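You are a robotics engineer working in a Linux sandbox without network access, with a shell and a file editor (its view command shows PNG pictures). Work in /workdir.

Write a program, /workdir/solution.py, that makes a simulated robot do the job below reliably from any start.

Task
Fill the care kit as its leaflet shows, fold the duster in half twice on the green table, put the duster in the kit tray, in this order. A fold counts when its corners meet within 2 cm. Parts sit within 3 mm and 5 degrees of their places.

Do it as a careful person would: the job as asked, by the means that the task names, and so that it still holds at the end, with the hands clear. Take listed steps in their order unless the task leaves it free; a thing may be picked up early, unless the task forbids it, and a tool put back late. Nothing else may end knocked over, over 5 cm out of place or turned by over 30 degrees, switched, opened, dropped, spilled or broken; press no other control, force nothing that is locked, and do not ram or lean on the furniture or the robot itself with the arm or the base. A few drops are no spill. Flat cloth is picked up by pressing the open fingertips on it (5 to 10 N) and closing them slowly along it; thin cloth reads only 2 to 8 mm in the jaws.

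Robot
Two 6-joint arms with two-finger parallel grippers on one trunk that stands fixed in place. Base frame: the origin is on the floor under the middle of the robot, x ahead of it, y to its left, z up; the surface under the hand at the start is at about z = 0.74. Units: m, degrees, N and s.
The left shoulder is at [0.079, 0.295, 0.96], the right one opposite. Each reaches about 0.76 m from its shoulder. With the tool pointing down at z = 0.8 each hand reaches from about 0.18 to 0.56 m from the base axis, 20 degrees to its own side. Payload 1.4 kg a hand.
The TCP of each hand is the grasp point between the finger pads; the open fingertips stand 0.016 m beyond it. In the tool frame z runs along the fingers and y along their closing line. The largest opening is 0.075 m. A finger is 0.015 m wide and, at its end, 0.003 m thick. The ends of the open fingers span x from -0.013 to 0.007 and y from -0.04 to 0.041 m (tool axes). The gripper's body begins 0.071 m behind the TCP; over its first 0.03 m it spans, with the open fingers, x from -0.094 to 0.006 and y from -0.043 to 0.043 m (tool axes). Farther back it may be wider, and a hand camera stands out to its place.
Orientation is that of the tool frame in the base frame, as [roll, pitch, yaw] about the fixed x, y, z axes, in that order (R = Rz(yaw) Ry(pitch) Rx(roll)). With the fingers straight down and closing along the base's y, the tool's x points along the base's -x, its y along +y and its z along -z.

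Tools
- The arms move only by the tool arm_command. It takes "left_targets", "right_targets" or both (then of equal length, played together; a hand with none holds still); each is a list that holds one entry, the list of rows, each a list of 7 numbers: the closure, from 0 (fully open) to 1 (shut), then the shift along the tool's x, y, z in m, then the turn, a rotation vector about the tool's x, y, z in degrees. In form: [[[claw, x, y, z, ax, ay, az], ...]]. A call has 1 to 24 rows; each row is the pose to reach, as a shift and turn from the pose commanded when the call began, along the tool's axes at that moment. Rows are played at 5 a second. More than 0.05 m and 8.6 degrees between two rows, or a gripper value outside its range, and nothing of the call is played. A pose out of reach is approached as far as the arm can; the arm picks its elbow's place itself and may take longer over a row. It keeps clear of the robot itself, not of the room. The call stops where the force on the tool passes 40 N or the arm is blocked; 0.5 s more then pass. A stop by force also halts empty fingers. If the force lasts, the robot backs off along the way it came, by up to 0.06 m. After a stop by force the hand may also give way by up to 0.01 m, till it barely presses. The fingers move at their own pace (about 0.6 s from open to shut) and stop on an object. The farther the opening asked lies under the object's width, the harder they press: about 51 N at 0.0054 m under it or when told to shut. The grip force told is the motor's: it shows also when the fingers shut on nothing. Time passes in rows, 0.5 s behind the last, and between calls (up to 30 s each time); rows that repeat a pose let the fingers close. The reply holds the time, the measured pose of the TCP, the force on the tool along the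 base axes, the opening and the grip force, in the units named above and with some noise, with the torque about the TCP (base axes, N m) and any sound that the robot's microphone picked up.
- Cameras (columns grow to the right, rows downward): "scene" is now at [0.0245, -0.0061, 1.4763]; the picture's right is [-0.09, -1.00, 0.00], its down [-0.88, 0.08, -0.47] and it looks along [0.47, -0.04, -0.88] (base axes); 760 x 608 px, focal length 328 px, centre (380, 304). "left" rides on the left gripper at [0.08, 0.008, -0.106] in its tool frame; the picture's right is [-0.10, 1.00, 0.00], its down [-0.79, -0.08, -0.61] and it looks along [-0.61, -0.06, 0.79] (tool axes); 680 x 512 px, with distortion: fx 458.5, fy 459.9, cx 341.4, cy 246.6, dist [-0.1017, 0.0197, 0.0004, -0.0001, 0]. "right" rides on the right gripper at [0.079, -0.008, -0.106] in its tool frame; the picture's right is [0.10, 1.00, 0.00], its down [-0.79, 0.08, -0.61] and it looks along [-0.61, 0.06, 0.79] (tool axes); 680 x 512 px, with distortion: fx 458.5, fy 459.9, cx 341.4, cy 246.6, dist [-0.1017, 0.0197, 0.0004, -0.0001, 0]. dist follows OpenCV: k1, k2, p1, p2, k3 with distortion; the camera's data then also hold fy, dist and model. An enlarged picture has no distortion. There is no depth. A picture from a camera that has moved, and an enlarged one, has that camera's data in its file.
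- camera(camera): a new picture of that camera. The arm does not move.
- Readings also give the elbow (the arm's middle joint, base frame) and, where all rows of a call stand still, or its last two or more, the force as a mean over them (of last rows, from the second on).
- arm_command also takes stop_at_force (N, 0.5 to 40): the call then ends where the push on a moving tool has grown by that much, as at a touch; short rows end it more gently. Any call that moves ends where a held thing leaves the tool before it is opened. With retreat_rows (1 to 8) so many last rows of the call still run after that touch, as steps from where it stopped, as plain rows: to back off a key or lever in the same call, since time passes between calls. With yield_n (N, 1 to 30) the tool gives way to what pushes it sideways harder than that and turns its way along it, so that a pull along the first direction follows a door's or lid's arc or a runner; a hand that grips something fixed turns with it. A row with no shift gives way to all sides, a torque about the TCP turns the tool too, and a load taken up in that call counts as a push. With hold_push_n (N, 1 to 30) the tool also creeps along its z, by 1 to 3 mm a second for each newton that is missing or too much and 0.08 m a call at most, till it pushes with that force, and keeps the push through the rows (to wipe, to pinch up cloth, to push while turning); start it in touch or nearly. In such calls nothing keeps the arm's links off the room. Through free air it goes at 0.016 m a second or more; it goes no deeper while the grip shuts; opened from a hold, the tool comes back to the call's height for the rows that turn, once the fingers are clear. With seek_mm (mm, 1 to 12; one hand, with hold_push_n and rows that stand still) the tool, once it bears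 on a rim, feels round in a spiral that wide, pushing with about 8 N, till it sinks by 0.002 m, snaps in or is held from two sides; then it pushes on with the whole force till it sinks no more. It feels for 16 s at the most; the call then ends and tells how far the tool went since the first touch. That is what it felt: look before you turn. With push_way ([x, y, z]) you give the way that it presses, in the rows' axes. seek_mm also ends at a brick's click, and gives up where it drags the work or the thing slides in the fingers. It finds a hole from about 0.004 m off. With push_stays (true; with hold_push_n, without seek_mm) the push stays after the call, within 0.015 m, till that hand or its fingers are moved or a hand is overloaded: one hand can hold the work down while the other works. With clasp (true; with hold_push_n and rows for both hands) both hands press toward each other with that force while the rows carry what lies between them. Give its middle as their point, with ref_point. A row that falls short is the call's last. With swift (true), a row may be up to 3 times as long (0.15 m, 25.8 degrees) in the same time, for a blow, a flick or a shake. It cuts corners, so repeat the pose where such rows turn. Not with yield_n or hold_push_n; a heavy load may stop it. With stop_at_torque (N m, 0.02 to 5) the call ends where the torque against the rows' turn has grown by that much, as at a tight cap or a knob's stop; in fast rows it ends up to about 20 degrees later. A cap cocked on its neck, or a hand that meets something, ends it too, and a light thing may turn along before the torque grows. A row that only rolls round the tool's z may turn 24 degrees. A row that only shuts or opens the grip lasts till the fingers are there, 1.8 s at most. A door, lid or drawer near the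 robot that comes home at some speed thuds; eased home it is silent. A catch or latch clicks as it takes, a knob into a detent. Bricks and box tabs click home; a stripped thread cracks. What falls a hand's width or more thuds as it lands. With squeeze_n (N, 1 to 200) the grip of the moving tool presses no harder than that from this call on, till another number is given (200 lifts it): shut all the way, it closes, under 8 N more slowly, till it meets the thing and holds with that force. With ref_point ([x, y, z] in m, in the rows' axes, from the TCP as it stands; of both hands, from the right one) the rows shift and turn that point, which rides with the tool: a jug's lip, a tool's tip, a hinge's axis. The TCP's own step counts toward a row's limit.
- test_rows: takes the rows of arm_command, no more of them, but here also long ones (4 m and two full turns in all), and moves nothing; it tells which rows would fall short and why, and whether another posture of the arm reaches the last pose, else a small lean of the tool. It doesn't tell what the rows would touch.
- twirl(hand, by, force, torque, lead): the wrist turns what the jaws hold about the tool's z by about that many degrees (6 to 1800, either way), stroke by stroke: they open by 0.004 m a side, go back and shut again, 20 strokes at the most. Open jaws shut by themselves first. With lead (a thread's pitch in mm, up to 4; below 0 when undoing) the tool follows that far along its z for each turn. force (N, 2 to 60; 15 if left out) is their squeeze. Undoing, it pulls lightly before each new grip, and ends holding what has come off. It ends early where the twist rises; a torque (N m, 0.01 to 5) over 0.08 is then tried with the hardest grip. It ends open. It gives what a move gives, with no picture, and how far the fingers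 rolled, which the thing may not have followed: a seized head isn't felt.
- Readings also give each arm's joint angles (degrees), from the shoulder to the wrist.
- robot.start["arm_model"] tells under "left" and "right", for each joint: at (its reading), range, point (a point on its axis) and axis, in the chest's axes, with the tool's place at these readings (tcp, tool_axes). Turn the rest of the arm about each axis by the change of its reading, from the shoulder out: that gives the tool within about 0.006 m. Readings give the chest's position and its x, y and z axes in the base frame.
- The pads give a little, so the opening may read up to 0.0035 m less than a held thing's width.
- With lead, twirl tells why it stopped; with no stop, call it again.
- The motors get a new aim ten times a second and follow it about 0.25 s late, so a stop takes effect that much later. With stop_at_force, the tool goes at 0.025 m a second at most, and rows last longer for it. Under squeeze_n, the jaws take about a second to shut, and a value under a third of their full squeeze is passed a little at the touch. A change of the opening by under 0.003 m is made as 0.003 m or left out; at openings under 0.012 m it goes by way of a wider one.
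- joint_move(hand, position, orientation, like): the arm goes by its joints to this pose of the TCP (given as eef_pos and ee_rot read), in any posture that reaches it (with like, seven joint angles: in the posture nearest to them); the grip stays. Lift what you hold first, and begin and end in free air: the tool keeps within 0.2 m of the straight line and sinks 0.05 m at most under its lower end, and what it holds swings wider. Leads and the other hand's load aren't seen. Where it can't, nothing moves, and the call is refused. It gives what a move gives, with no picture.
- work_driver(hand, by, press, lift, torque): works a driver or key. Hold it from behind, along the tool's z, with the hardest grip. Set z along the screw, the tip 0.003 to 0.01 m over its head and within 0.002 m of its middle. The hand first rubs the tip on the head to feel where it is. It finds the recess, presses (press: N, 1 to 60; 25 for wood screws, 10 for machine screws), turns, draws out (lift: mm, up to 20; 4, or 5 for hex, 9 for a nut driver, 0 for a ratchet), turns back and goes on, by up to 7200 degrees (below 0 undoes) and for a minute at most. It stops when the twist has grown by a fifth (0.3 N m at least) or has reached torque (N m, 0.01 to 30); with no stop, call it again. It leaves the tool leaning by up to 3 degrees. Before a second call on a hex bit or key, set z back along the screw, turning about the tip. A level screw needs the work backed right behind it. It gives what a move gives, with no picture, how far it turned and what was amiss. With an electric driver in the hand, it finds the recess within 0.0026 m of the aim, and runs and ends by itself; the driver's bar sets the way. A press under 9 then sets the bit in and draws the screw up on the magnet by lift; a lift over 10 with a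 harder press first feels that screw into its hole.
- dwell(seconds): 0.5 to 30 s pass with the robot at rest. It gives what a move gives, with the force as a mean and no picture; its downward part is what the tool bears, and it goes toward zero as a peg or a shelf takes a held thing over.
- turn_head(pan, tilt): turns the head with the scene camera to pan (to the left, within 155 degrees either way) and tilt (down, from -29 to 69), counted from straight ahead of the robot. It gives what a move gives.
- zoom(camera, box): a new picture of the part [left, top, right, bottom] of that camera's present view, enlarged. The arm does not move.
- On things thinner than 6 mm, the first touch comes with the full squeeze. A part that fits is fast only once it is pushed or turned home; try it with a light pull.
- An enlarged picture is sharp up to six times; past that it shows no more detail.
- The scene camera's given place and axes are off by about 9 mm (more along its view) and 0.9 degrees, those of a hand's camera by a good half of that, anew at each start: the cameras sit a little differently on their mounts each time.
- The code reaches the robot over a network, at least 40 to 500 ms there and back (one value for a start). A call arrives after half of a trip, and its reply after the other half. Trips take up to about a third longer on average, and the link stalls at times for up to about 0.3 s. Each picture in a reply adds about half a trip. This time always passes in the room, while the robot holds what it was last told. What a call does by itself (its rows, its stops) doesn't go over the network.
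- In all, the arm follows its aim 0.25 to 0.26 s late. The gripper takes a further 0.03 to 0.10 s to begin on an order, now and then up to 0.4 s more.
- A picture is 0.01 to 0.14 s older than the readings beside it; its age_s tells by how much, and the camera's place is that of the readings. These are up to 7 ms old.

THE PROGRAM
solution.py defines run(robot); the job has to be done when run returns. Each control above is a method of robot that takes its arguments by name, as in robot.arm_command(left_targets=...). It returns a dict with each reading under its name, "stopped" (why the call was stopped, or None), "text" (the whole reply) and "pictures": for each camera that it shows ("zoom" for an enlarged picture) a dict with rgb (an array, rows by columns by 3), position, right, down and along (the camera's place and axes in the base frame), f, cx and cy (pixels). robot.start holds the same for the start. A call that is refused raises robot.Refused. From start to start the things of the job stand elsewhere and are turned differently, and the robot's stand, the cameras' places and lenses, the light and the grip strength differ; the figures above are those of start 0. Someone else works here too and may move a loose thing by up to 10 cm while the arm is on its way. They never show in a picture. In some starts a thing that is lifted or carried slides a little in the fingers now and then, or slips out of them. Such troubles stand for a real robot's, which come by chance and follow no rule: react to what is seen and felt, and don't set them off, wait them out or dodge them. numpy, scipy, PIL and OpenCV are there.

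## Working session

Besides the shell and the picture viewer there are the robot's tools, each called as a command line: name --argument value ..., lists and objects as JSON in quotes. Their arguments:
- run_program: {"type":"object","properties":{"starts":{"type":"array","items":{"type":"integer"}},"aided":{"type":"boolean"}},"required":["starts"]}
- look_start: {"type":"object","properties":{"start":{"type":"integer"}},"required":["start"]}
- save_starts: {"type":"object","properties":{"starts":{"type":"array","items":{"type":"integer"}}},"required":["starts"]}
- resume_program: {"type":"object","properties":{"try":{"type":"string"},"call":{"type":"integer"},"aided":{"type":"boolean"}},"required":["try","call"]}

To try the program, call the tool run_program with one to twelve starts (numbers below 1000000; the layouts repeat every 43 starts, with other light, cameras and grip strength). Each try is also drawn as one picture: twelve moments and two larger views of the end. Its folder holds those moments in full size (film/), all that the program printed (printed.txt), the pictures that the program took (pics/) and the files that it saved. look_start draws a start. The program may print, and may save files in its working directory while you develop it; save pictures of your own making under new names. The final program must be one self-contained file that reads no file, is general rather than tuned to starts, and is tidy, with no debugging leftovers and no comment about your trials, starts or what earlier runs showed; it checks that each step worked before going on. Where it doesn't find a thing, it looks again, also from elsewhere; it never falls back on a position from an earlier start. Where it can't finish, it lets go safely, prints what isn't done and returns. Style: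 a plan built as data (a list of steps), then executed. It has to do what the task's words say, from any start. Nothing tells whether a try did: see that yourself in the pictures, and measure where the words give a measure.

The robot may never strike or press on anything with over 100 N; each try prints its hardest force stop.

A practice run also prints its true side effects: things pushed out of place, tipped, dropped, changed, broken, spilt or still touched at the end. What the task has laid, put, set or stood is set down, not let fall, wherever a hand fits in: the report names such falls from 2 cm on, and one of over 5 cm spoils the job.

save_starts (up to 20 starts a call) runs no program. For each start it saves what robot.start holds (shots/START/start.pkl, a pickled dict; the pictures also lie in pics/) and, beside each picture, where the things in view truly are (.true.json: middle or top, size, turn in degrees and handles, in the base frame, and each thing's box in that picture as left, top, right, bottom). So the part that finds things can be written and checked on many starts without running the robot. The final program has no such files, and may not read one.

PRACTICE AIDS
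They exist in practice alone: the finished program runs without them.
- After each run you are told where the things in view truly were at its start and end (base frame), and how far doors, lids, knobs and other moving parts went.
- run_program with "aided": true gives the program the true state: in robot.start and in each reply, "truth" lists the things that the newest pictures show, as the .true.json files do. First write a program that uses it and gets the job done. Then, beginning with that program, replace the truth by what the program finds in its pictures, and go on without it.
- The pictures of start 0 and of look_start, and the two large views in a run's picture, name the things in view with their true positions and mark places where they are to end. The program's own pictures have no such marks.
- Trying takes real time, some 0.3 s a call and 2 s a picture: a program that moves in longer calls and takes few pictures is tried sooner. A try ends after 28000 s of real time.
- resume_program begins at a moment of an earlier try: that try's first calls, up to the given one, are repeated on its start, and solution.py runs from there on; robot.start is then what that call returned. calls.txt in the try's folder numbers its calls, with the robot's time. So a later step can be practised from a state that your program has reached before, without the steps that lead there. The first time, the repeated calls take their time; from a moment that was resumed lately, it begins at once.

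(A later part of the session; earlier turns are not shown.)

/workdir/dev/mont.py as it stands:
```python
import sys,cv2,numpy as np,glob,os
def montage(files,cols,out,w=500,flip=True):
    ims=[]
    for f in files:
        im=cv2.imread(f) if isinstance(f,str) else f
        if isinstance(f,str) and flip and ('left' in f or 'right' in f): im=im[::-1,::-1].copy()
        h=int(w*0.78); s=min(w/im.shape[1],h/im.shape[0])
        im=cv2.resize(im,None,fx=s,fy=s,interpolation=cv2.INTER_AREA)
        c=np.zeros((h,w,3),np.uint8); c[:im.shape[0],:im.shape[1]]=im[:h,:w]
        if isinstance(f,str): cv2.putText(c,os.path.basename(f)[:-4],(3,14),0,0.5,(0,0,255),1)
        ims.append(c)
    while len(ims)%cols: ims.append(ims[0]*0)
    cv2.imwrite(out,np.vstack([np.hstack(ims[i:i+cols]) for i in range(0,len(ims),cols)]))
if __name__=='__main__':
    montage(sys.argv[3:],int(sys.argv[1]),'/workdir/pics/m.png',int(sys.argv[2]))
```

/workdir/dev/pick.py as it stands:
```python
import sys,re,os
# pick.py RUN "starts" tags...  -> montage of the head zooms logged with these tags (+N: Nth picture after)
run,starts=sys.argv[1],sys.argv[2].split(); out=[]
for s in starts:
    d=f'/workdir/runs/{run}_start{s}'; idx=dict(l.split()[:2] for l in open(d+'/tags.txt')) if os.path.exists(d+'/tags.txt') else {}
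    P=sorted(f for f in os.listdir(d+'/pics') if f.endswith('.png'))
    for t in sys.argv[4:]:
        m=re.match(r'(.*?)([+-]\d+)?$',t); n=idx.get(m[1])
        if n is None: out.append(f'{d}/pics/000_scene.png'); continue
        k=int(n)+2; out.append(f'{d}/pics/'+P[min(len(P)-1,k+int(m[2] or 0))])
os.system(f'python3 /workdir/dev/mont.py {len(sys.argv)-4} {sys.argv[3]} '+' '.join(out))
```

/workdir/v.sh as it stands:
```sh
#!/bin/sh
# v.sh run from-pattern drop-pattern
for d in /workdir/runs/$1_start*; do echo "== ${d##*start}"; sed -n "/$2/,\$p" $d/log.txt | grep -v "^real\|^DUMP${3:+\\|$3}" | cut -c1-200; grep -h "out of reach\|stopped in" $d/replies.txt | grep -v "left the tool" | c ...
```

run_program --starts '[0,10,14,28,29,8]' --aided true

```text
start 0: the program ran to its end; ended at 188 s after 99 calls; force stops 0; side effects: none; picture: runs/041_start0/film.png
truly, at the start (base frame, m): polish tin middle [0.356, 0.335, 0.755], turned 120.0 degrees; oil bottle middle [0.445, 0.283, 0.779], turned 68.0 degrees; buffing brush middle [0.637, 0.288, 0.759], turned 42.0 degrees; filler stick middle [0.701, 0.227, 0.765], turned -64.0 degrees; filler stick middle [0.264, 0.264, 0.765], turned -78.0 degrees; duster middle [0.423, 0.032, 0.74], its own corners [[0.253, 0.196, 0.741], [0.262, -0.128, 0.741], [0.585, -0.125, 0.741], [0.576, 0.198, 0.741]], 100% lying open; green table top [0.535, -0.02, 0.74], turned -90.0 degrees; kit tray top [0.389, -0.286, 0.745], turned -90.0 degrees; kit tray middle [0.43, -0.286, 0.753], turned -90.0 degrees
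truly, at the end (base frame, m): polish tin middle [0.356, 0.335, 0.755], turned 120.0 degrees; oil bottle middle [0.445, 0.283, 0.779], turned 68.0 degrees; buffing brush middle [0.637, 0.288, 0.759], turned 42.0 degrees; filler stick middle [0.701, 0.227, 0.765], turned -64.0 degrees; filler stick middle [0.264, 0.264, 0.765], turned -78.0 degrees; duster middle [0.395, -0.294, 0.758], its own corners [[0.436, -0.202, 0.76], [0.459, -0.238, 0.746], [0.493, -0.238, 0.746], [0.441, -0.219, 0.757]], 24% lying open; green table top [0.535, -0.02, 0.74], turned -90.0 degrees; kit tray top [0.389, -0.286, 0.745], turned -90.0 degrees

start 10: the program ran to its end; ended at 185 s after 94 calls; force stops 0; side effects: none; picture: runs/041_start10/film.png
truly, at the start (base frame, m): polish tin middle [0.428, 0.342, 0.755], turned -80.0 degrees; oil bottle middle [0.648, 0.422, 0.779], turned -50.0 degrees; buffing brush middle [0.514, 0.308, 0.759], turned -131.0 degrees; filler stick middle [0.561, 0.388, 0.765], turned 73.0 degrees; filler stick middle [0.338, 0.396, 0.765], turned 82.0 degrees; duster middle [0.489, 0.084, 0.74], its own corners [[0.312, 0.242, 0.741], [0.333, -0.081, 0.741], [0.655, -0.067, 0.741], [0.635, 0.256, 0.741]], 100% lying open; green table top [0.585, 0.03, 0.74], turned -90.0 degrees; kit tray top [0.439, -0.236, 0.745], turned -90.0 degrees; kit tray middle [0.48, -0.236, 0.753], turned -90.0 degrees
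truly, at the end (base frame, m): polish tin middle [0.428, 0.342, 0.755], turned -80.0 degrees; oil bottle middle [0.648, 0.422, 0.779], turned -50.0 degrees; buffing brush middle [0.514, 0.308, 0.759], turned -131.0 degrees; filler stick middle [0.561, 0.388, 0.765], turned 73.0 degrees; filler stick middle [0.338, 0.396, 0.765], turned 82.0 degrees; duster middle [0.439, -0.241, 0.752], its own corners [[0.492, -0.154, 0.76], [0.524, -0.18, 0.746], [0.54, -0.186, 0.746], [0.507, -0.167, 0.76]], 28% lying open; green table top [0.585, 0.03, 0.74], turned -90.0 degrees; kit tray top [0.439, -0.236, 0.745], turned -90.0 degrees

start 14: the program ran to its end; ended at 190 s after 100 calls; force stops 0; side effects: none; picture: runs/041_start14/film.png
truly, at the start (base frame, m): polish tin middle [0.423, 0.418, 0.755], turned 28.0 degrees; oil bottle middle [0.679, 0.383, 0.779], turned -144.0 degrees; buffing brush middle [0.544, 0.39, 0.759], turned 39.0 degrees; filler stick middle [0.738, 0.304, 0.765], turned 170.0 degrees; filler stick middle [0.523, 0.318, 0.765], turned 159.0 degrees; duster middle [0.537, 0.109, 0.74], its own corners [[0.358, 0.264, 0.741], [0.383, -0.058, 0.741], [0.705, -0.04, 0.741], [0.68, 0.282, 0.741]], 100% lying open; green table top [0.635, 0.03, 0.74], turned -90.0 degrees; kit tray top [0.489, -0.236, 0.745], turned -90.0 degrees; kit tray middle [0.53, -0.236, 0.753], turned -90.0 degrees
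truly, at the end (base frame, m): polish tin middle [0.423, 0.418, 0.755], turned 28.0 degrees; oil bottle middle [0.679, 0.383, 0.779], turned -144.0 degrees; buffing brush middle [0.544, 0.39, 0.759], turned 39.0 degrees; filler stick middle [0.738, 0.304, 0.765], turned 170.0 degrees; filler stick middle [0.523, 0.318, 0.765], turned 159.0 degrees; duster middle [0.493, -0.236, 0.754], its own corners [[0.558, -0.174, 0.757], [0.51, -0.14, 0.746], [0.524, -0.169, 0.746], [0.565, -0.177, 0.757]], 24% lying open; green table top [0.635, 0.03, 0.74], turned -90.0 degrees; kit tray top [0.489, -0.236, 0.745], turned -90.0 degrees

start 28: the program ran to its end; ended at 184 s after 100 calls; force stops 1, the hardest at 42 N; side effects: none; picture: runs/041_start28/film.png
truly, at the start (base frame, m): polish tin middle [0.632, 0.287, 0.755], turned 166.0 degrees; oil bottle middle [0.336, 0.251, 0.779], turned -75.0 degrees; buffing brush middle [0.282, 0.401, 0.759], turned -177.0 degrees; filler stick middle [0.551, 0.331, 0.765], turned 133.0 degrees; filler stick middle [0.334, 0.373, 0.765], turned -18.0 degrees; duster middle [0.435, 0.049, 0.74], its own corners [[0.238, 0.181, 0.741], [0.303, -0.136, 0.741], [0.621, -0.077, 0.741], [0.556, 0.239, 0.741]], 100% lying open; green table top [0.535, -0.02, 0.74], turned -90.0 degrees; kit tray top [0.389, -0.286, 0.745], turned -90.0 degrees; kit tray middle [0.43, -0.286, 0.753], turned -90.0 degrees
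truly, at the end (base frame, m): polish tin middle [0.632, 0.287, 0.755], turned 166.0 degrees; oil bottle middle [0.336, 0.251, 0.779], turned -75.0 degrees; buffing brush middle [0.282, 0.401, 0.759], turned -177.0 degrees; filler stick middle [0.551, 0.331, 0.765], turned 133.0 degrees; filler stick middle [0.334, 0.373, 0.765], turned -18.0 degrees; duster middle [0.413, 0.004, 0.742], its own corners [[0.255, 0.091, 0.741], [0.571, 0.071, 0.741], [0.576, 0.073, 0.742], [0.259, 0.085, 0.742]], 53% lying open; green table top [0.535, -0.02, 0.74], turned -90.0 degrees; kit tray top [0.389, -0.286, 0.745], turned -90.0 degrees

start 29: the program ran to its end; ended at 209 s after 94 calls; force stops 0; side effects: none; picture: runs/041_start29/film.png
truly, at the start (base frame, m): polish tin middle [0.556, 0.252, 0.755], turned -106.0 degrees; oil bottle middle [0.402, 0.236, 0.779], turned -160.0 degrees; buffing brush middle [0.468, 0.302, 0.759], turned -52.0 degrees; filler stick middle [0.468, 0.389, 0.765], turned -61.0 degrees; filler stick middle [0.609, 0.331, 0.765], turned 7.0 degrees; duster middle [0.549, 0.019, 0.74], its own corners [[0.373, 0.178, 0.741], [0.391, -0.145, 0.741], [0.714, -0.133, 0.741], [0.696, 0.189, 0.741]], 100% lying open; green table top [0.635, -0.02, 0.74], turned -90.0 degrees; kit tray top [0.489, -0.286, 0.745], turned -90.0 degrees; kit tray middle [0.53, -0.286, 0.753], turned -90.0 degrees
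truly, at the end (base frame, m): polish tin middle [0.556, 0.252, 0.755], turned -106.0 degrees; oil bottle middle [0.402, 0.236, 0.779], turned -160.0 degrees; buffing brush middle [0.468, 0.302, 0.759], turned -52.0 degrees; filler stick middle [0.468, 0.389, 0.765], turned -61.0 degrees; filler stick middle [0.609, 0.331, 0.765], turned 7.0 degrees; duster middle [0.492, -0.3, 0.755], its own corners [[0.545, -0.202, 0.746], [0.566, -0.262, 0.746], [0.583, -0.255, 0.747], [0.58, -0.251, 0.755]], 26% lying open; green table top [0.635, -0.02, 0.74], turned -90.0 degrees; kit tray top [0.489, -0.286, 0.745], turned -90.0 degrees

start 8: the program ran to its end; ended at 206 s after 98 calls; force stops 0; side effects: none; picture: runs/041_start8/film.png
truly, at the start (base frame, m): polish tin middle [0.301, 0.248, 0.755], turned 179.0 degrees; oil bottle middle [0.621, 0.328, 0.779], turned 78.0 degrees; buffing brush middle [0.386, 0.275, 0.759], turned 40.0 degrees; filler stick middle [0.478, 0.333, 0.765], turned -32.0 degrees; filler stick middle [0.456, 0.285, 0.765], turned -167.0 degrees; duster middle [0.434, 0.024, 0.74], its own corners [[0.269, 0.193, 0.741], [0.268, -0.131, 0.741], [0.591, -0.137, 0.741], [0.592, 0.186, 0.741]], 100% lying open; green table top [0.535, -0.02, 0.74], turned -90.0 degrees; kit tray top [0.389, -0.286, 0.745], turned -90.0 degrees; kit tray middle [0.43, -0.286, 0.753], turned -90.0 degrees
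truly, at the end (base frame, m): polish tin middle [0.301, 0.248, 0.755], turned 179.0 degrees; oil bottle middle [0.621, 0.328, 0.779], turned 78.0 degrees; buffing brush middle [0.386, 0.275, 0.759], turned 40.0 degrees; filler stick middle [0.478, 0.333, 0.765], turned -32.0 degrees; filler stick middle [0.456, 0.285, 0.765], turned -167.0 degrees; duster middle [0.401, -0.296, 0.755], its own corners [[0.435, -0.204, 0.746], [0.488, -0.267, 0.746], [0.495, -0.257, 0.746], [0.46, -0.225, 0.752]], 24% lying open; green table top [0.535, -0.02, 0.74], turned -90.0 degrees; kit tray top [0.389, -0.286, 0.745], turned -90.0 degrees
```

```bash
cd /workdir && ./v.sh 041 VAR "^dragged\|^_\|^put\|^hang\|^scooped\|^pinched\|^near\|^open\|^final\| plan\|  dragged\|^fold2"; python3 dev/pick.py 041 "0 10 14 28 29 8" 320 _laid _first h3 fold2 s1 final
```

```text
== 0
VAR {} {}
 shut [[12.6, -6.3, -1.0], [11.7, 9.9, -2.5]] [0.0027, 0.0032] None
 gath [28.6, -3.3, -4.2, 24.6]
 F 470.0 [480.3, 72.6] dir -3
  laid SPREAD 47.6 far T-B [3.0, 1.1] held T-B [3.1, -4.9] held-far [-43.1, 4.3]
      far moved [6.0, -1.4] z [12.0, 18.0]
  first SPREAD 50.3 far T-B [3.0, 2.1] held T-B [3.1, -5.9] held-far [-44.2, 13.2]
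      far moved [6.9, 6.1] z [10.0, 16.0]
  second SPREAD 51.1 far T-B [3.0, 2.1] held T-B [16.2, -8.7] held-far [-33.8, 15.9]
      far moved [6.9, 6.1] z [21.0, 18.0]
  END SPREAD 51.9 far T-B [3.0, 2.1] held T-B [16.2, -8.7] held-far [-34.8, 15.9]
 in [-1.1, -1.7, -0.4] None 27
 w 0.0027 moved [1.7, 0.8]
  scooped SPREAD 46.6 far T-B [1.9, 3.0] held T-B [12.2, -8.8] held-far [-32.3, 14.5]
 room [(71, 40), (107, 25), (36, 10), (62, 10), (80, 10), (86, 25), (-21, 38), (-41, 40)]
  air [[2.8, 24.1, 37.5], [-23.3, -29.4, -32.5], [18.3, -1.7, -29.5], [2.1, 7.0, 24.5]]
  put SPREAD 69.5 far T-B [33.0, 0.6] held T-B [6.3, -15.9] held-far [-39.0, 27.3]
  TRAY SPREAD 68.9 far T-B [34.0, 0.6] held T-B [5.3, -16.9] held-far [-38.0, 26.9]
 at [71.7, 60.5, 7.2]
right hand out of reach, approached as far as the arm can: row 5 (row 5: joint 3 at its end (1 is at the shoulder); short by 0.007
== 10
VAR {'pinned': False} {'extra': 0.03}
 shut [[13.8, -5.8, -2.6], [6.2, 7.9, -1.1]] [0.003, 0.0026] None
 gath [29.4, -6.0, -7.0, 24.3]
 F 472.1 [468.5, 106.2] dir 0
  laid SPREAD 43.5 far T-B [2.0, 2.0] held T-B [2.0, -4.0] held-far [-40.0, 1.7]
      far moved [1.0, 0.0] z [13.0, 16.0]
  first SPREAD 47.7 far T-B [2.0, 2.0] held T-B [1.0, -4.0] held-far [-42.6, 14.7]
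      far moved [1.0, 4.0] z [11.0, 14.0]
  second SPREAD 48.0 far T-B [2.0, 2.0] held T-B [18.0, -0.9] held-far [-33.1, 17.3]
      far moved [1.0, 4.0] z [15.0, 16.0]
  END SPREAD 48.0 far T-B [2.0, 2.0] held T-B [18.0, -0.9] held-far [-33.1, 17.3]
 in [0.4, -1.4, -0.1] None 15
 w 0.003 moved [0.5, -1.7]
  scooped SPREAD 53.1 far T-B [2.0, 2.0] held T-B [22.0, -1.9] held-far [-36.1, 15.8]
 room [(65, 40), (84, 25), (23, 14), (26, 10), (43, 10), (87, 25), (52, 38), (42, 40)]
  air [[11.6, 15.6, 25.2], [-16.2, -9.6, -17.8], [-13.2, -11.6, -20.8], [17.7, 5.6, 13.2]]
  put SPREAD 58.6 far T-B [15.0, -5.9] held T-B [15.1, -11.9] held-far [-32.1, 22.8]
  TRAY SPREAD 59.4 far T-B [16.0, -5.9] held T-B [15.1, -12.9] held-far [-32.6, 22.3]
 at [78.1, 63.8, 8.0]
== 14
VAR {'first': 'L'} {'theta': 50}
 shut [[10.3, -4.2, -2.8], [2.2, 3.7, -1.5]] [0.0029, 0.0016] None
 gath [27.4, -8.0, -11.0, 23.4]
 F 506.3 [513.3, 89.5] dir -3
  laid SPREAD 47.5 far T-B [2.0, -0.0] held T-B [-0.0, -3.0] held-far [-45.0, 0.5]
      far moved [7.0, 4.0] z [13.0, 14.0]
  first SPREAD 65.9 far T-B [2.0, -1.0] held T-B [0.0, 1.0] held-far [-59.0, -14.0]
      far moved [7.0, 1.5] z [23.0, 26.0]
  second SPREAD 63.3 far T-B [2.0, -0.0] held T-B [3.0, 7.0] held-far [-56.5, -16.5]
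      far moved [7.0, 2.0] z [13.0, 24.0]
  END SPREAD 35.0 far T-B [2.0, -0.0] held T-B [8.0, 9.0] held-far [-17.0, -17.5]
 in [-0.2, 1.9, 1.4] None 32
 w 0.0022 moved [-1.2, 2.0]
  scooped SPREAD 27.7 far T-B [1.0, 1.0] held T-B [2.0, 6.0] held-far [-12.5, -16.5]
 room [(74, 40), (73, 25), (18, 18), (21, 14), (21, 10), (84, 25), (52, 38), (42, 40)]
  air [[14.0, -2.0, 21.2], [-6.0, 33.0, -10.7], [-12.0, -26.0, -21.7], [4.0, -5.0, 11.2]]
  put SPREAD 62.9 far T-B [14.0, -29.0] held T-B [7.0, -2.0] held-far [37.5, -21.5]
  TRAY SPREAD 67.2 far T-B [14.0, -29.0] held T-B [7.0, -3.0] held-far [44.5, -21.0]
 at [50.2, 71.0, 6.5]
== 28
VAR {'tilt': -10} {'extra': 0}
 shut [[3.1, -5.1, -0.5], [1.6, 5.2, 0.4]] [0.0398, 0.04] stopped in row 5 (left hand): the force on the tool passed i
 gath [5.0, 0.0, 0.0, 5.1]
 F 470.0 [579.7, 64.9] dir -3
  laid SPREAD 323.5 far T-B [5.0, 2.0] held T-B [5.0, -6.0] held-far [-318.0, 16.5]
      far moved [0.0, 0.0] z [1.0, 2.0]
  first SPREAD 323.5 far T-B [5.0, 2.0] held T-B [5.0, -6.0] held-far [-318.0, 16.5]
      far moved [0.0, 0.0] z [1.0, 2.0]
  second SPREAD 323.5 far T-B [5.0, 2.0] held T-B [5.0, -6.0] held-far [-318.0, 16.5]
      far moved [0.0, 0.0] z [1.0, 2.0]
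  END SPREAD 323.5 far T-B [5.0, 2.0] held T-B [5.0, -6.0] held-far [-318.0, 16.5]
 in [0.7, -2.3, 0.1] None -26
 w 0.031 moved [0.7, -0.0]
  scooped SPREAD 321.5 far T-B [5.0, 2.0] held T-B [4.0, -6.0] held-far [-316.5, 16.5]
 room [(13, 40), (69, 25), (35, 10), (51, 10), (69, 10), (77, 25), (4, 38), (-16, 40)]
  air [[-160.2, 11.3, -0.5], [155.7, -9.3, -0.5], [160.7, -7.3, 0.5], [-156.2, 5.3, 0.5]]
  put SPREAD 321.5 far T-B [5.0, 2.0] held T-B [4.0, -6.0] held-far [-316.5, 16.5]
  TRAY SPREAD 321.5 far T-B [5.0, 2.0] held T-B [4.0, -6.0] held-far [-316.5, 16.5]
 at [26.4, 366.2, -3.5]
stopped in row 5 (left hand): the force on the tool passed its limit at 42 N (the readings are from after the stop); the commanded
right hand out of reach, approached as far as the arm can: row 1 (row 1: the arm would meet the robot's body; short by 0.01 m and 
right hand out of reach, approached as far as the arm can: row 1 (row 1: the arm would meet the robot's body; short by 0.007 m and
== 29
VAR {'pinned': False, 'zl': 0.008, 'wr': 0.03} {'reach': 0.032}
 shut [[12.5, -5.0, -3.3], [6.8, 6.0, -2.2]] [0.0034, 0.0039] None
 gath [30.5, -5.8, -7.8, 26.4]
 F 519.7 [531.1, 77.0] dir -2
  laid SPREAD 41.7 far T-B [-0.0, 3.0] held T-B [1.0, -2.0] held-far [-38.5, 2.0]
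      far moved [0.5, 1.5] z [12.0, 18.0]
  first SPREAD 42.7 far T-B [-0.0, 3.0] held T-B [0.0, -2.0] held-far [-39.1, 8.0]
      far moved [0.5, 1.5] z [10.0, 16.0]
  second SPREAD 38.4 far T-B [-0.0, 3.0] held T-B [18.0, -2.8] held-far [-25.2, 12.7]
      far moved [0.5, 1.5] z [9.0, 12.0]
  END SPREAD 38.4 far T-B [-0.0, 3.0] held T-B [18.0, -2.8] held-far [-25.2, 12.7]
 in [0.1, 0.4, 0.2] None 40
 w 0.0023 moved [1.2, 1.0]
  scooped SPREAD 35.2 far T-B [-0.0, 3.0] held T-B [15.0, -2.8] held-far [-22.7, 12.7]
 room [(74, 40), (70, 25), (16, 18), (15, 14), (14, 10), (81, 25), (52, 38), (42, 40)]
  air [[1.6, 36.3, 39.0], [-9.7, -22.9, -19.0], [0.1, -9.7, -22.0], [8.0, -3.7, 2.0]]
  put SPREAD 64.4 far T-B [15.9, 7.2] held T-B [35.6, -47.6] held-far [-12.9, 31.3]
  TRAY SPREAD 65.2 far T-B [16.9, 7.2] held T-B [35.6, -48.6] held-far [-12.4, 31.9]
 at [82.2, 42.7, 3.5]
== 8
VAR {'wl': 0.05, 'fwd': 0.02, 'wr': 0.07} {'frac': 0.6}
 shut [[14.0, -10.3, 0.4], [12.6, 8.1, -1.8]] [0.0018, 0.0027] None
 gath [30.7, -2.2, -4.3, 23.7]
 F 470.0 [467.2, 65.2] dir -4
  laid SPREAD 44.6 far T-B [0.0, 5.0] held T-B [3.0, -4.0] held-far [-40.5, 0.7]
      far moved [4.0, 3.0] z [15.0, 22.0]
  first SPREAD 51.0 far T-B [-1.0, 6.0] held T-B [4.0, -5.0] held-far [-43.4, 13.7]
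      far moved [6.5, 5.5] z [12.0, 19.0]
  second SPREAD 49.9 far T-B [0.0, 5.0] held T-B [14.0, -0.1] held-far [-35.9, 22.7]
      far moved [7.0, 5.0] z [5.0, 7.0]
  END SPREAD 49.9 far T-B [0.0, 5.0] held T-B [14.0, -0.1] held-far [-35.9, 22.7]
 in [-0.6, -0.1, 1.2] None 15
 w 0.0021 moved [-3.2, 0.8]
  scooped SPREAD 55.5 far T-B [0.0, 6.0] held T-B [19.0, -0.1] held-far [-40.4, 21.2]
 room [(71, 40), (95, 25), (16, 10), (44, 10), (62, 10), (79, 25), (8, 38), (-12, 40)]
  air [[4.1, 23.7, 41.7], [-3.1, -20.2, -30.2], [-6.1, -14.2, -26.2], [5.1, 10.7, 14.8]]
  put SPREAD 82.8 far T-B [5.1, 10.0] held T-B [27.9, -18.1] held-far [-44.2, 47.2]
  TRAY SPREAD 82.3 far T-B [7.1, 10.0] held T-B [24.9, -21.1] held-far [-43.7, 47.7]
 at [79.3, 48.1, 2.5]
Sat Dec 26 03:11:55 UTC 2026
```

View /workdir/pics/m.png

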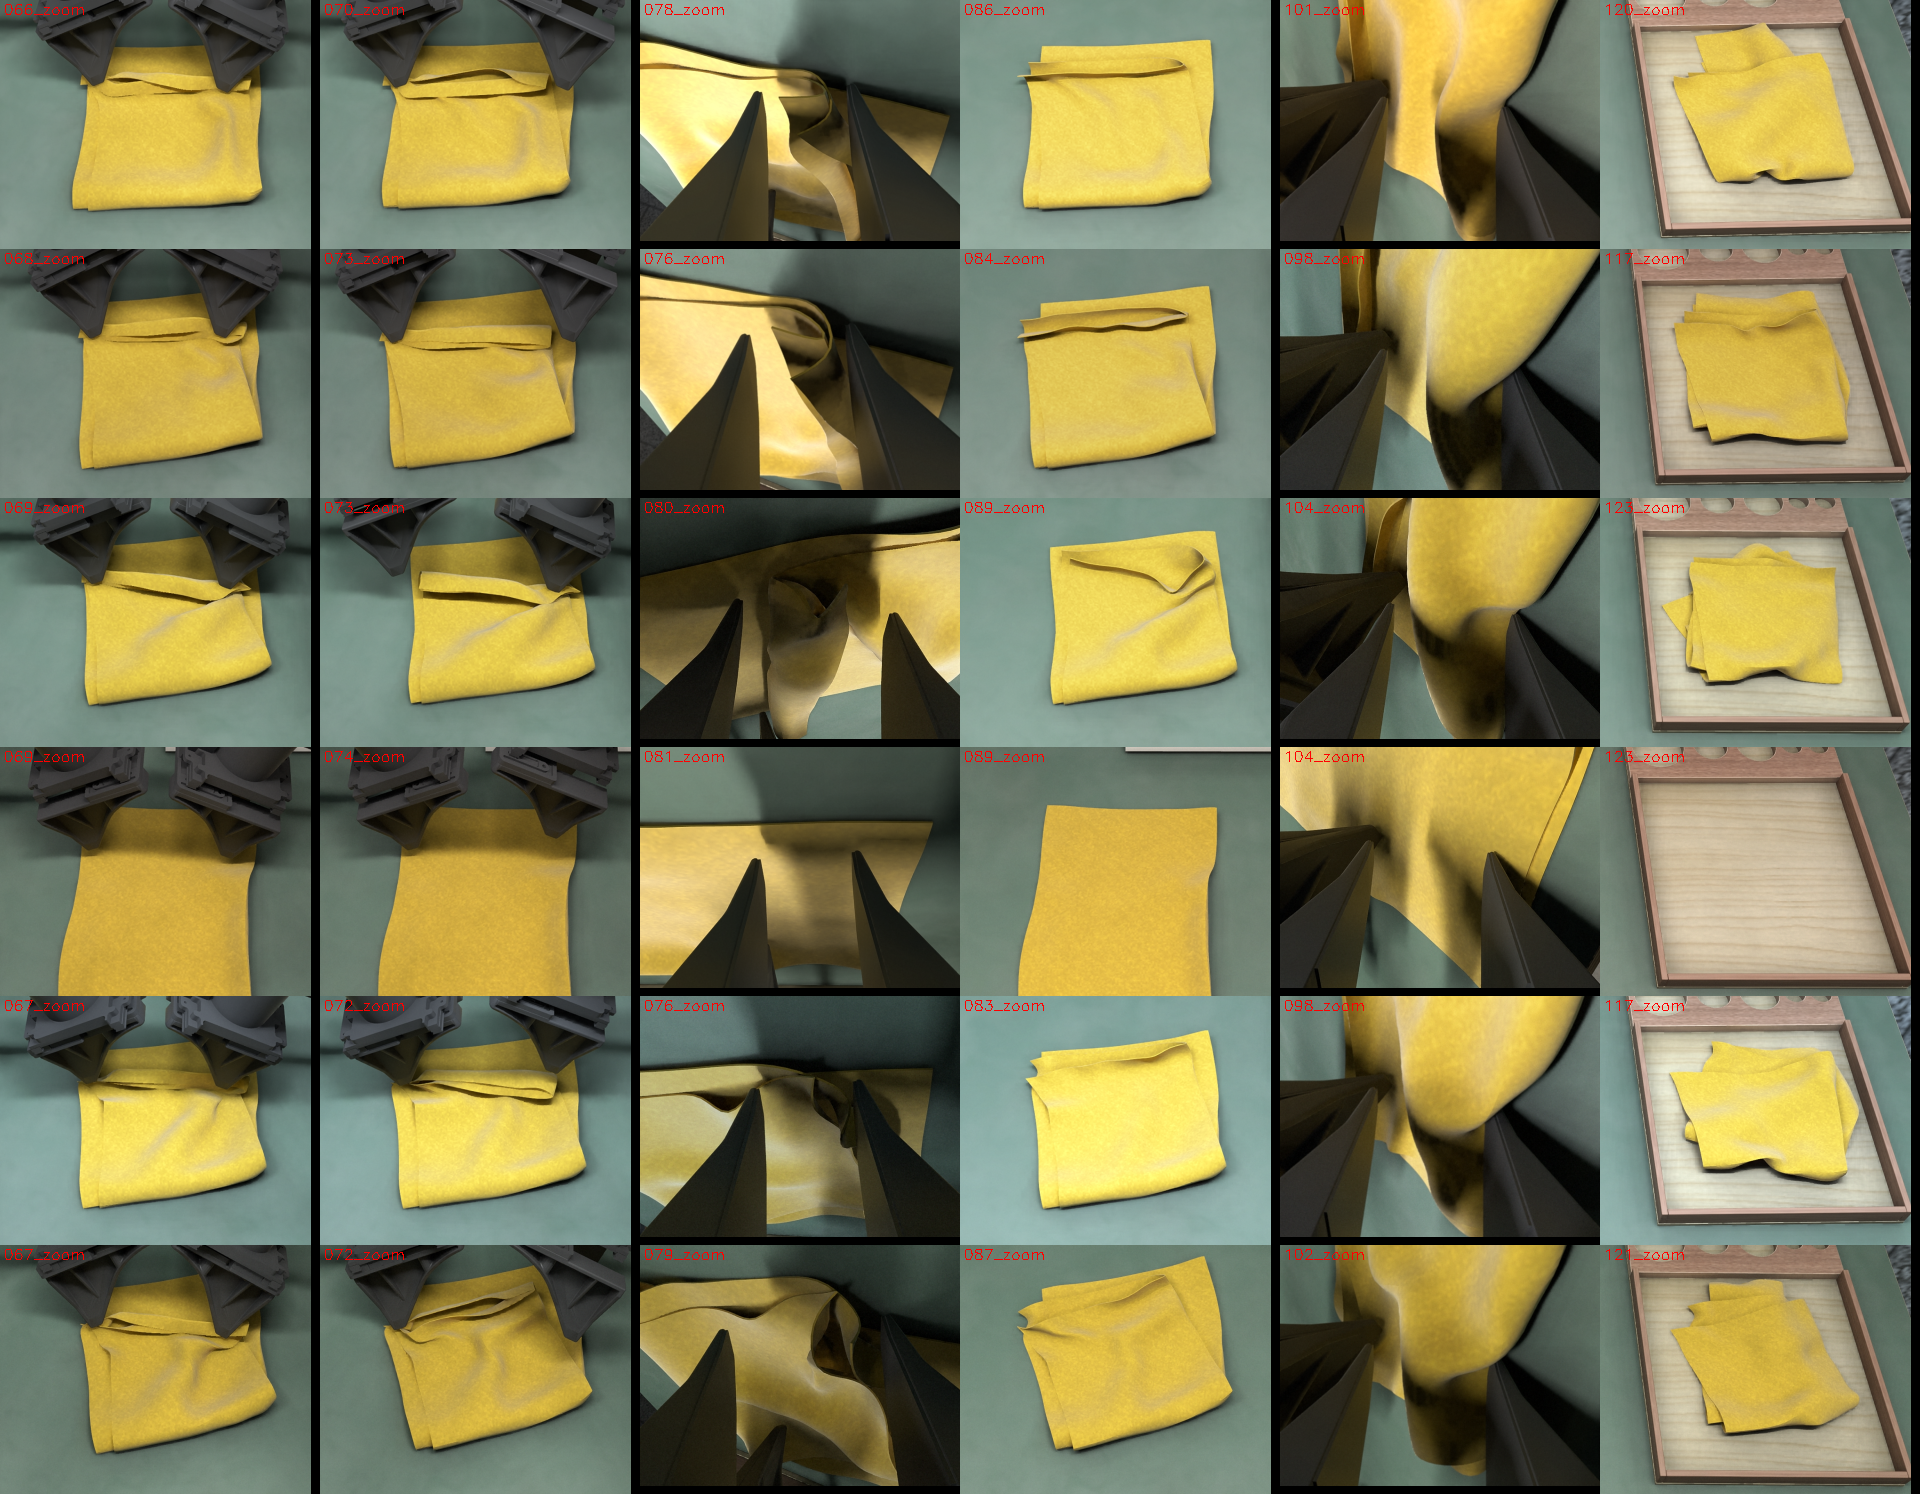

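```bash
cd /workdir
for r in 036 037; do for d in runs/${r}_start*; do echo "== $d"; grep -h "VAR\|laid S\|swept\|END\|open S\|sweep\|far moved" $d/log.txt | grep -v "^swept\|^laid"| cut -c1-170; done; done; grep -n -A12 "^def sweep" runs/036_start0/solution.py | cut -c1-260; grep -n "zs" runs/037_start0/solution.py | cut -c1-300
```

```text
== runs/036_start0
VAR {} {}
  laid SPREAD 42.9 far T-B [-1.1, 3.0] held T-B [3.1, -7.9] held-far [-34.1, 5.9]
  open SPREAD 36.1 far T-B [-1.1, 4.0] held T-B [29.3, -19.5] held-far [9.9, 3.2]
  END SPREAD 34.7 far T-B [-1.1, 3.0] held T-B [18.1, -7.7] held-far [20.1, 21.8]
== runs/036_start20
VAR {'sweep': 'direct', 'ts': 15, 'zs': 0.008} {'pin': True, 'gap': -0.001}
  laid SPREAD 31.8 far T-B [0.0, 5.0] held T-B [1.0, -7.0] held-far [-29.5, 2.1]
  END SPREAD 23.2 far T-B [0.0, 5.0] held T-B [5.0, 7.0] held-far [17.5, -0.1]
== runs/036_start26
VAR {'sweep': 'direct', 'ts': 0} {'reach': 0.035}
  laid SPREAD 56.2 far T-B [-10.8, -21.1] held T-B [14.0, -1.8] held-far [-43.6, 13.0]
  END SPREAD 122.5 far T-B [23.2, -18.7] held T-B [3.1, -10.0] held-far [-86.6, 52.6]
== runs/036_start28
VAR {'zs': 0.003, 'ts': -45} {'gap': -0.001, 'theta': 48}
  laid SPREAD 32.6 far T-B [3.0, 2.0] held T-B [-1.0, -7.0] held-far [-30.0, 3.5]
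  open SPREAD 30.2 far T-B [3.0, 2.0] held T-B [29.0, -6.0] held-far [11.0, -1.0]
  END SPREAD 33.9 far T-B [3.0, 3.0] held T-B [14.0, -8.0] held-far [23.5, 4.5]
== runs/036_start30
VAR {'zs': 0.009} {'pin': True, 'reach': 0.035, 'theta': 48}
  laid SPREAD 133.4 far T-B [2.0, 1.0] held T-B [88.6, 69.5] held-far [-68.3, -34.4]
  open SPREAD 133.9 far T-B [3.0, 1.0] held T-B [109.6, 66.7] held-far [-62.3, -27.9]
  END SPREAD 115.0 far T-B [3.0, 0.0] held T-B [111.0, 6.7] held-far [-58.0, 3.6]
== runs/036_start8
VAR {'ts': 0, 'ws': 0, 'zs': 0.006} {'pin': True}
  laid SPREAD 34.7 far T-B [-6.0, 5.0] held T-B [7.0, -6.0] held-far [-26.5, 0.6]
  open SPREAD 36.5 far T-B [-6.0, 5.0] held T-B [26.9, -16.1] held-far [-16.5, -3.4]
  END SPREAD 34.9 far T-B [-7.0, 4.0] held T-B [18.0, -4.1] held-far [21.5, -4.1]
== runs/037_start11
VAR {} {}
  laid SPREAD 50.6 far T-B [6.0, -1.1] held T-B [2.0, 3.0] held-far [-38.9, 14.3]
  END SPREAD 69.4 far T-B [7.0, -3.1] held T-B [24.0, 2.8] held-far [-53.5, -5.6]
== runs/037_start14
VAR {'ws': 0.012} {'force': 7}
  laid SPREAD 344.4 far T-B [73.1, 309.0] held T-B [125.1, 189.0] held-far [-69.0, -51.0]
  END SPREAD 328.1 far T-B [94.1, 301.0] held T-B [132.0, 147.0] held-far [-24.0, -74.0]
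== runs/037_start22
VAR {'tilt': -20, 'ts': -20} {'frac': 0.65}
  laid SPREAD 317.1 far T-B [7.0, -1.1] held T-B [3.0, -1.0] held-far [-311.9, 10.7]
  END SPREAD 312.8 far T-B [-1.0, -2.0] held T-B [32.4, 29.6] held-far [-295.0, 42.5]
== runs/037_start3
VAR {'tilt': 10, 'ts': 20, 'zs': 0.005} {'w': 0.065}
  laid SPREAD 324.1 far T-B [3.0, 2.0] held T-B [1.1, -8.0] held-far [-320.2, 31.7]
  END SPREAD 324.5 far T-B [3.0, 1.0] held T-B [1.0, -7.0] held-far [-320.3, 34.7]
== runs/037_start33
VAR {'again': 0.006} {'w': 0.038}
  laid SPREAD 56.0 far T-B [3.1, 6.0] held T-B [0.9, -8.0] held-far [-52.0, -0.5]
  swept SPREAD 28.1 far T-B [3.0, 5.0] held T-B [-3.1, -10.0] held-far [-8.1, -13.4]
  END SPREAD 28.7 far T-B [6.0, 2.9] held T-B [-8.0, -4.9] held-far [-13.1, -9.9]
== runs/037_start9
VAR {'zs': 0.005} {'w': 0.055}
  laid SPREAD 396.2 far T-B [128.8, 257.6] held T-B [63.9, 171.8] held-far [-284.3, 105.0]
  END SPREAD 403.6 far T-B [117.3, 294.5] held T-B [63.9, 168.8] held-far [-292.8, 105.9]grep: runs/037_start0/solution.py: No such file or directory
```

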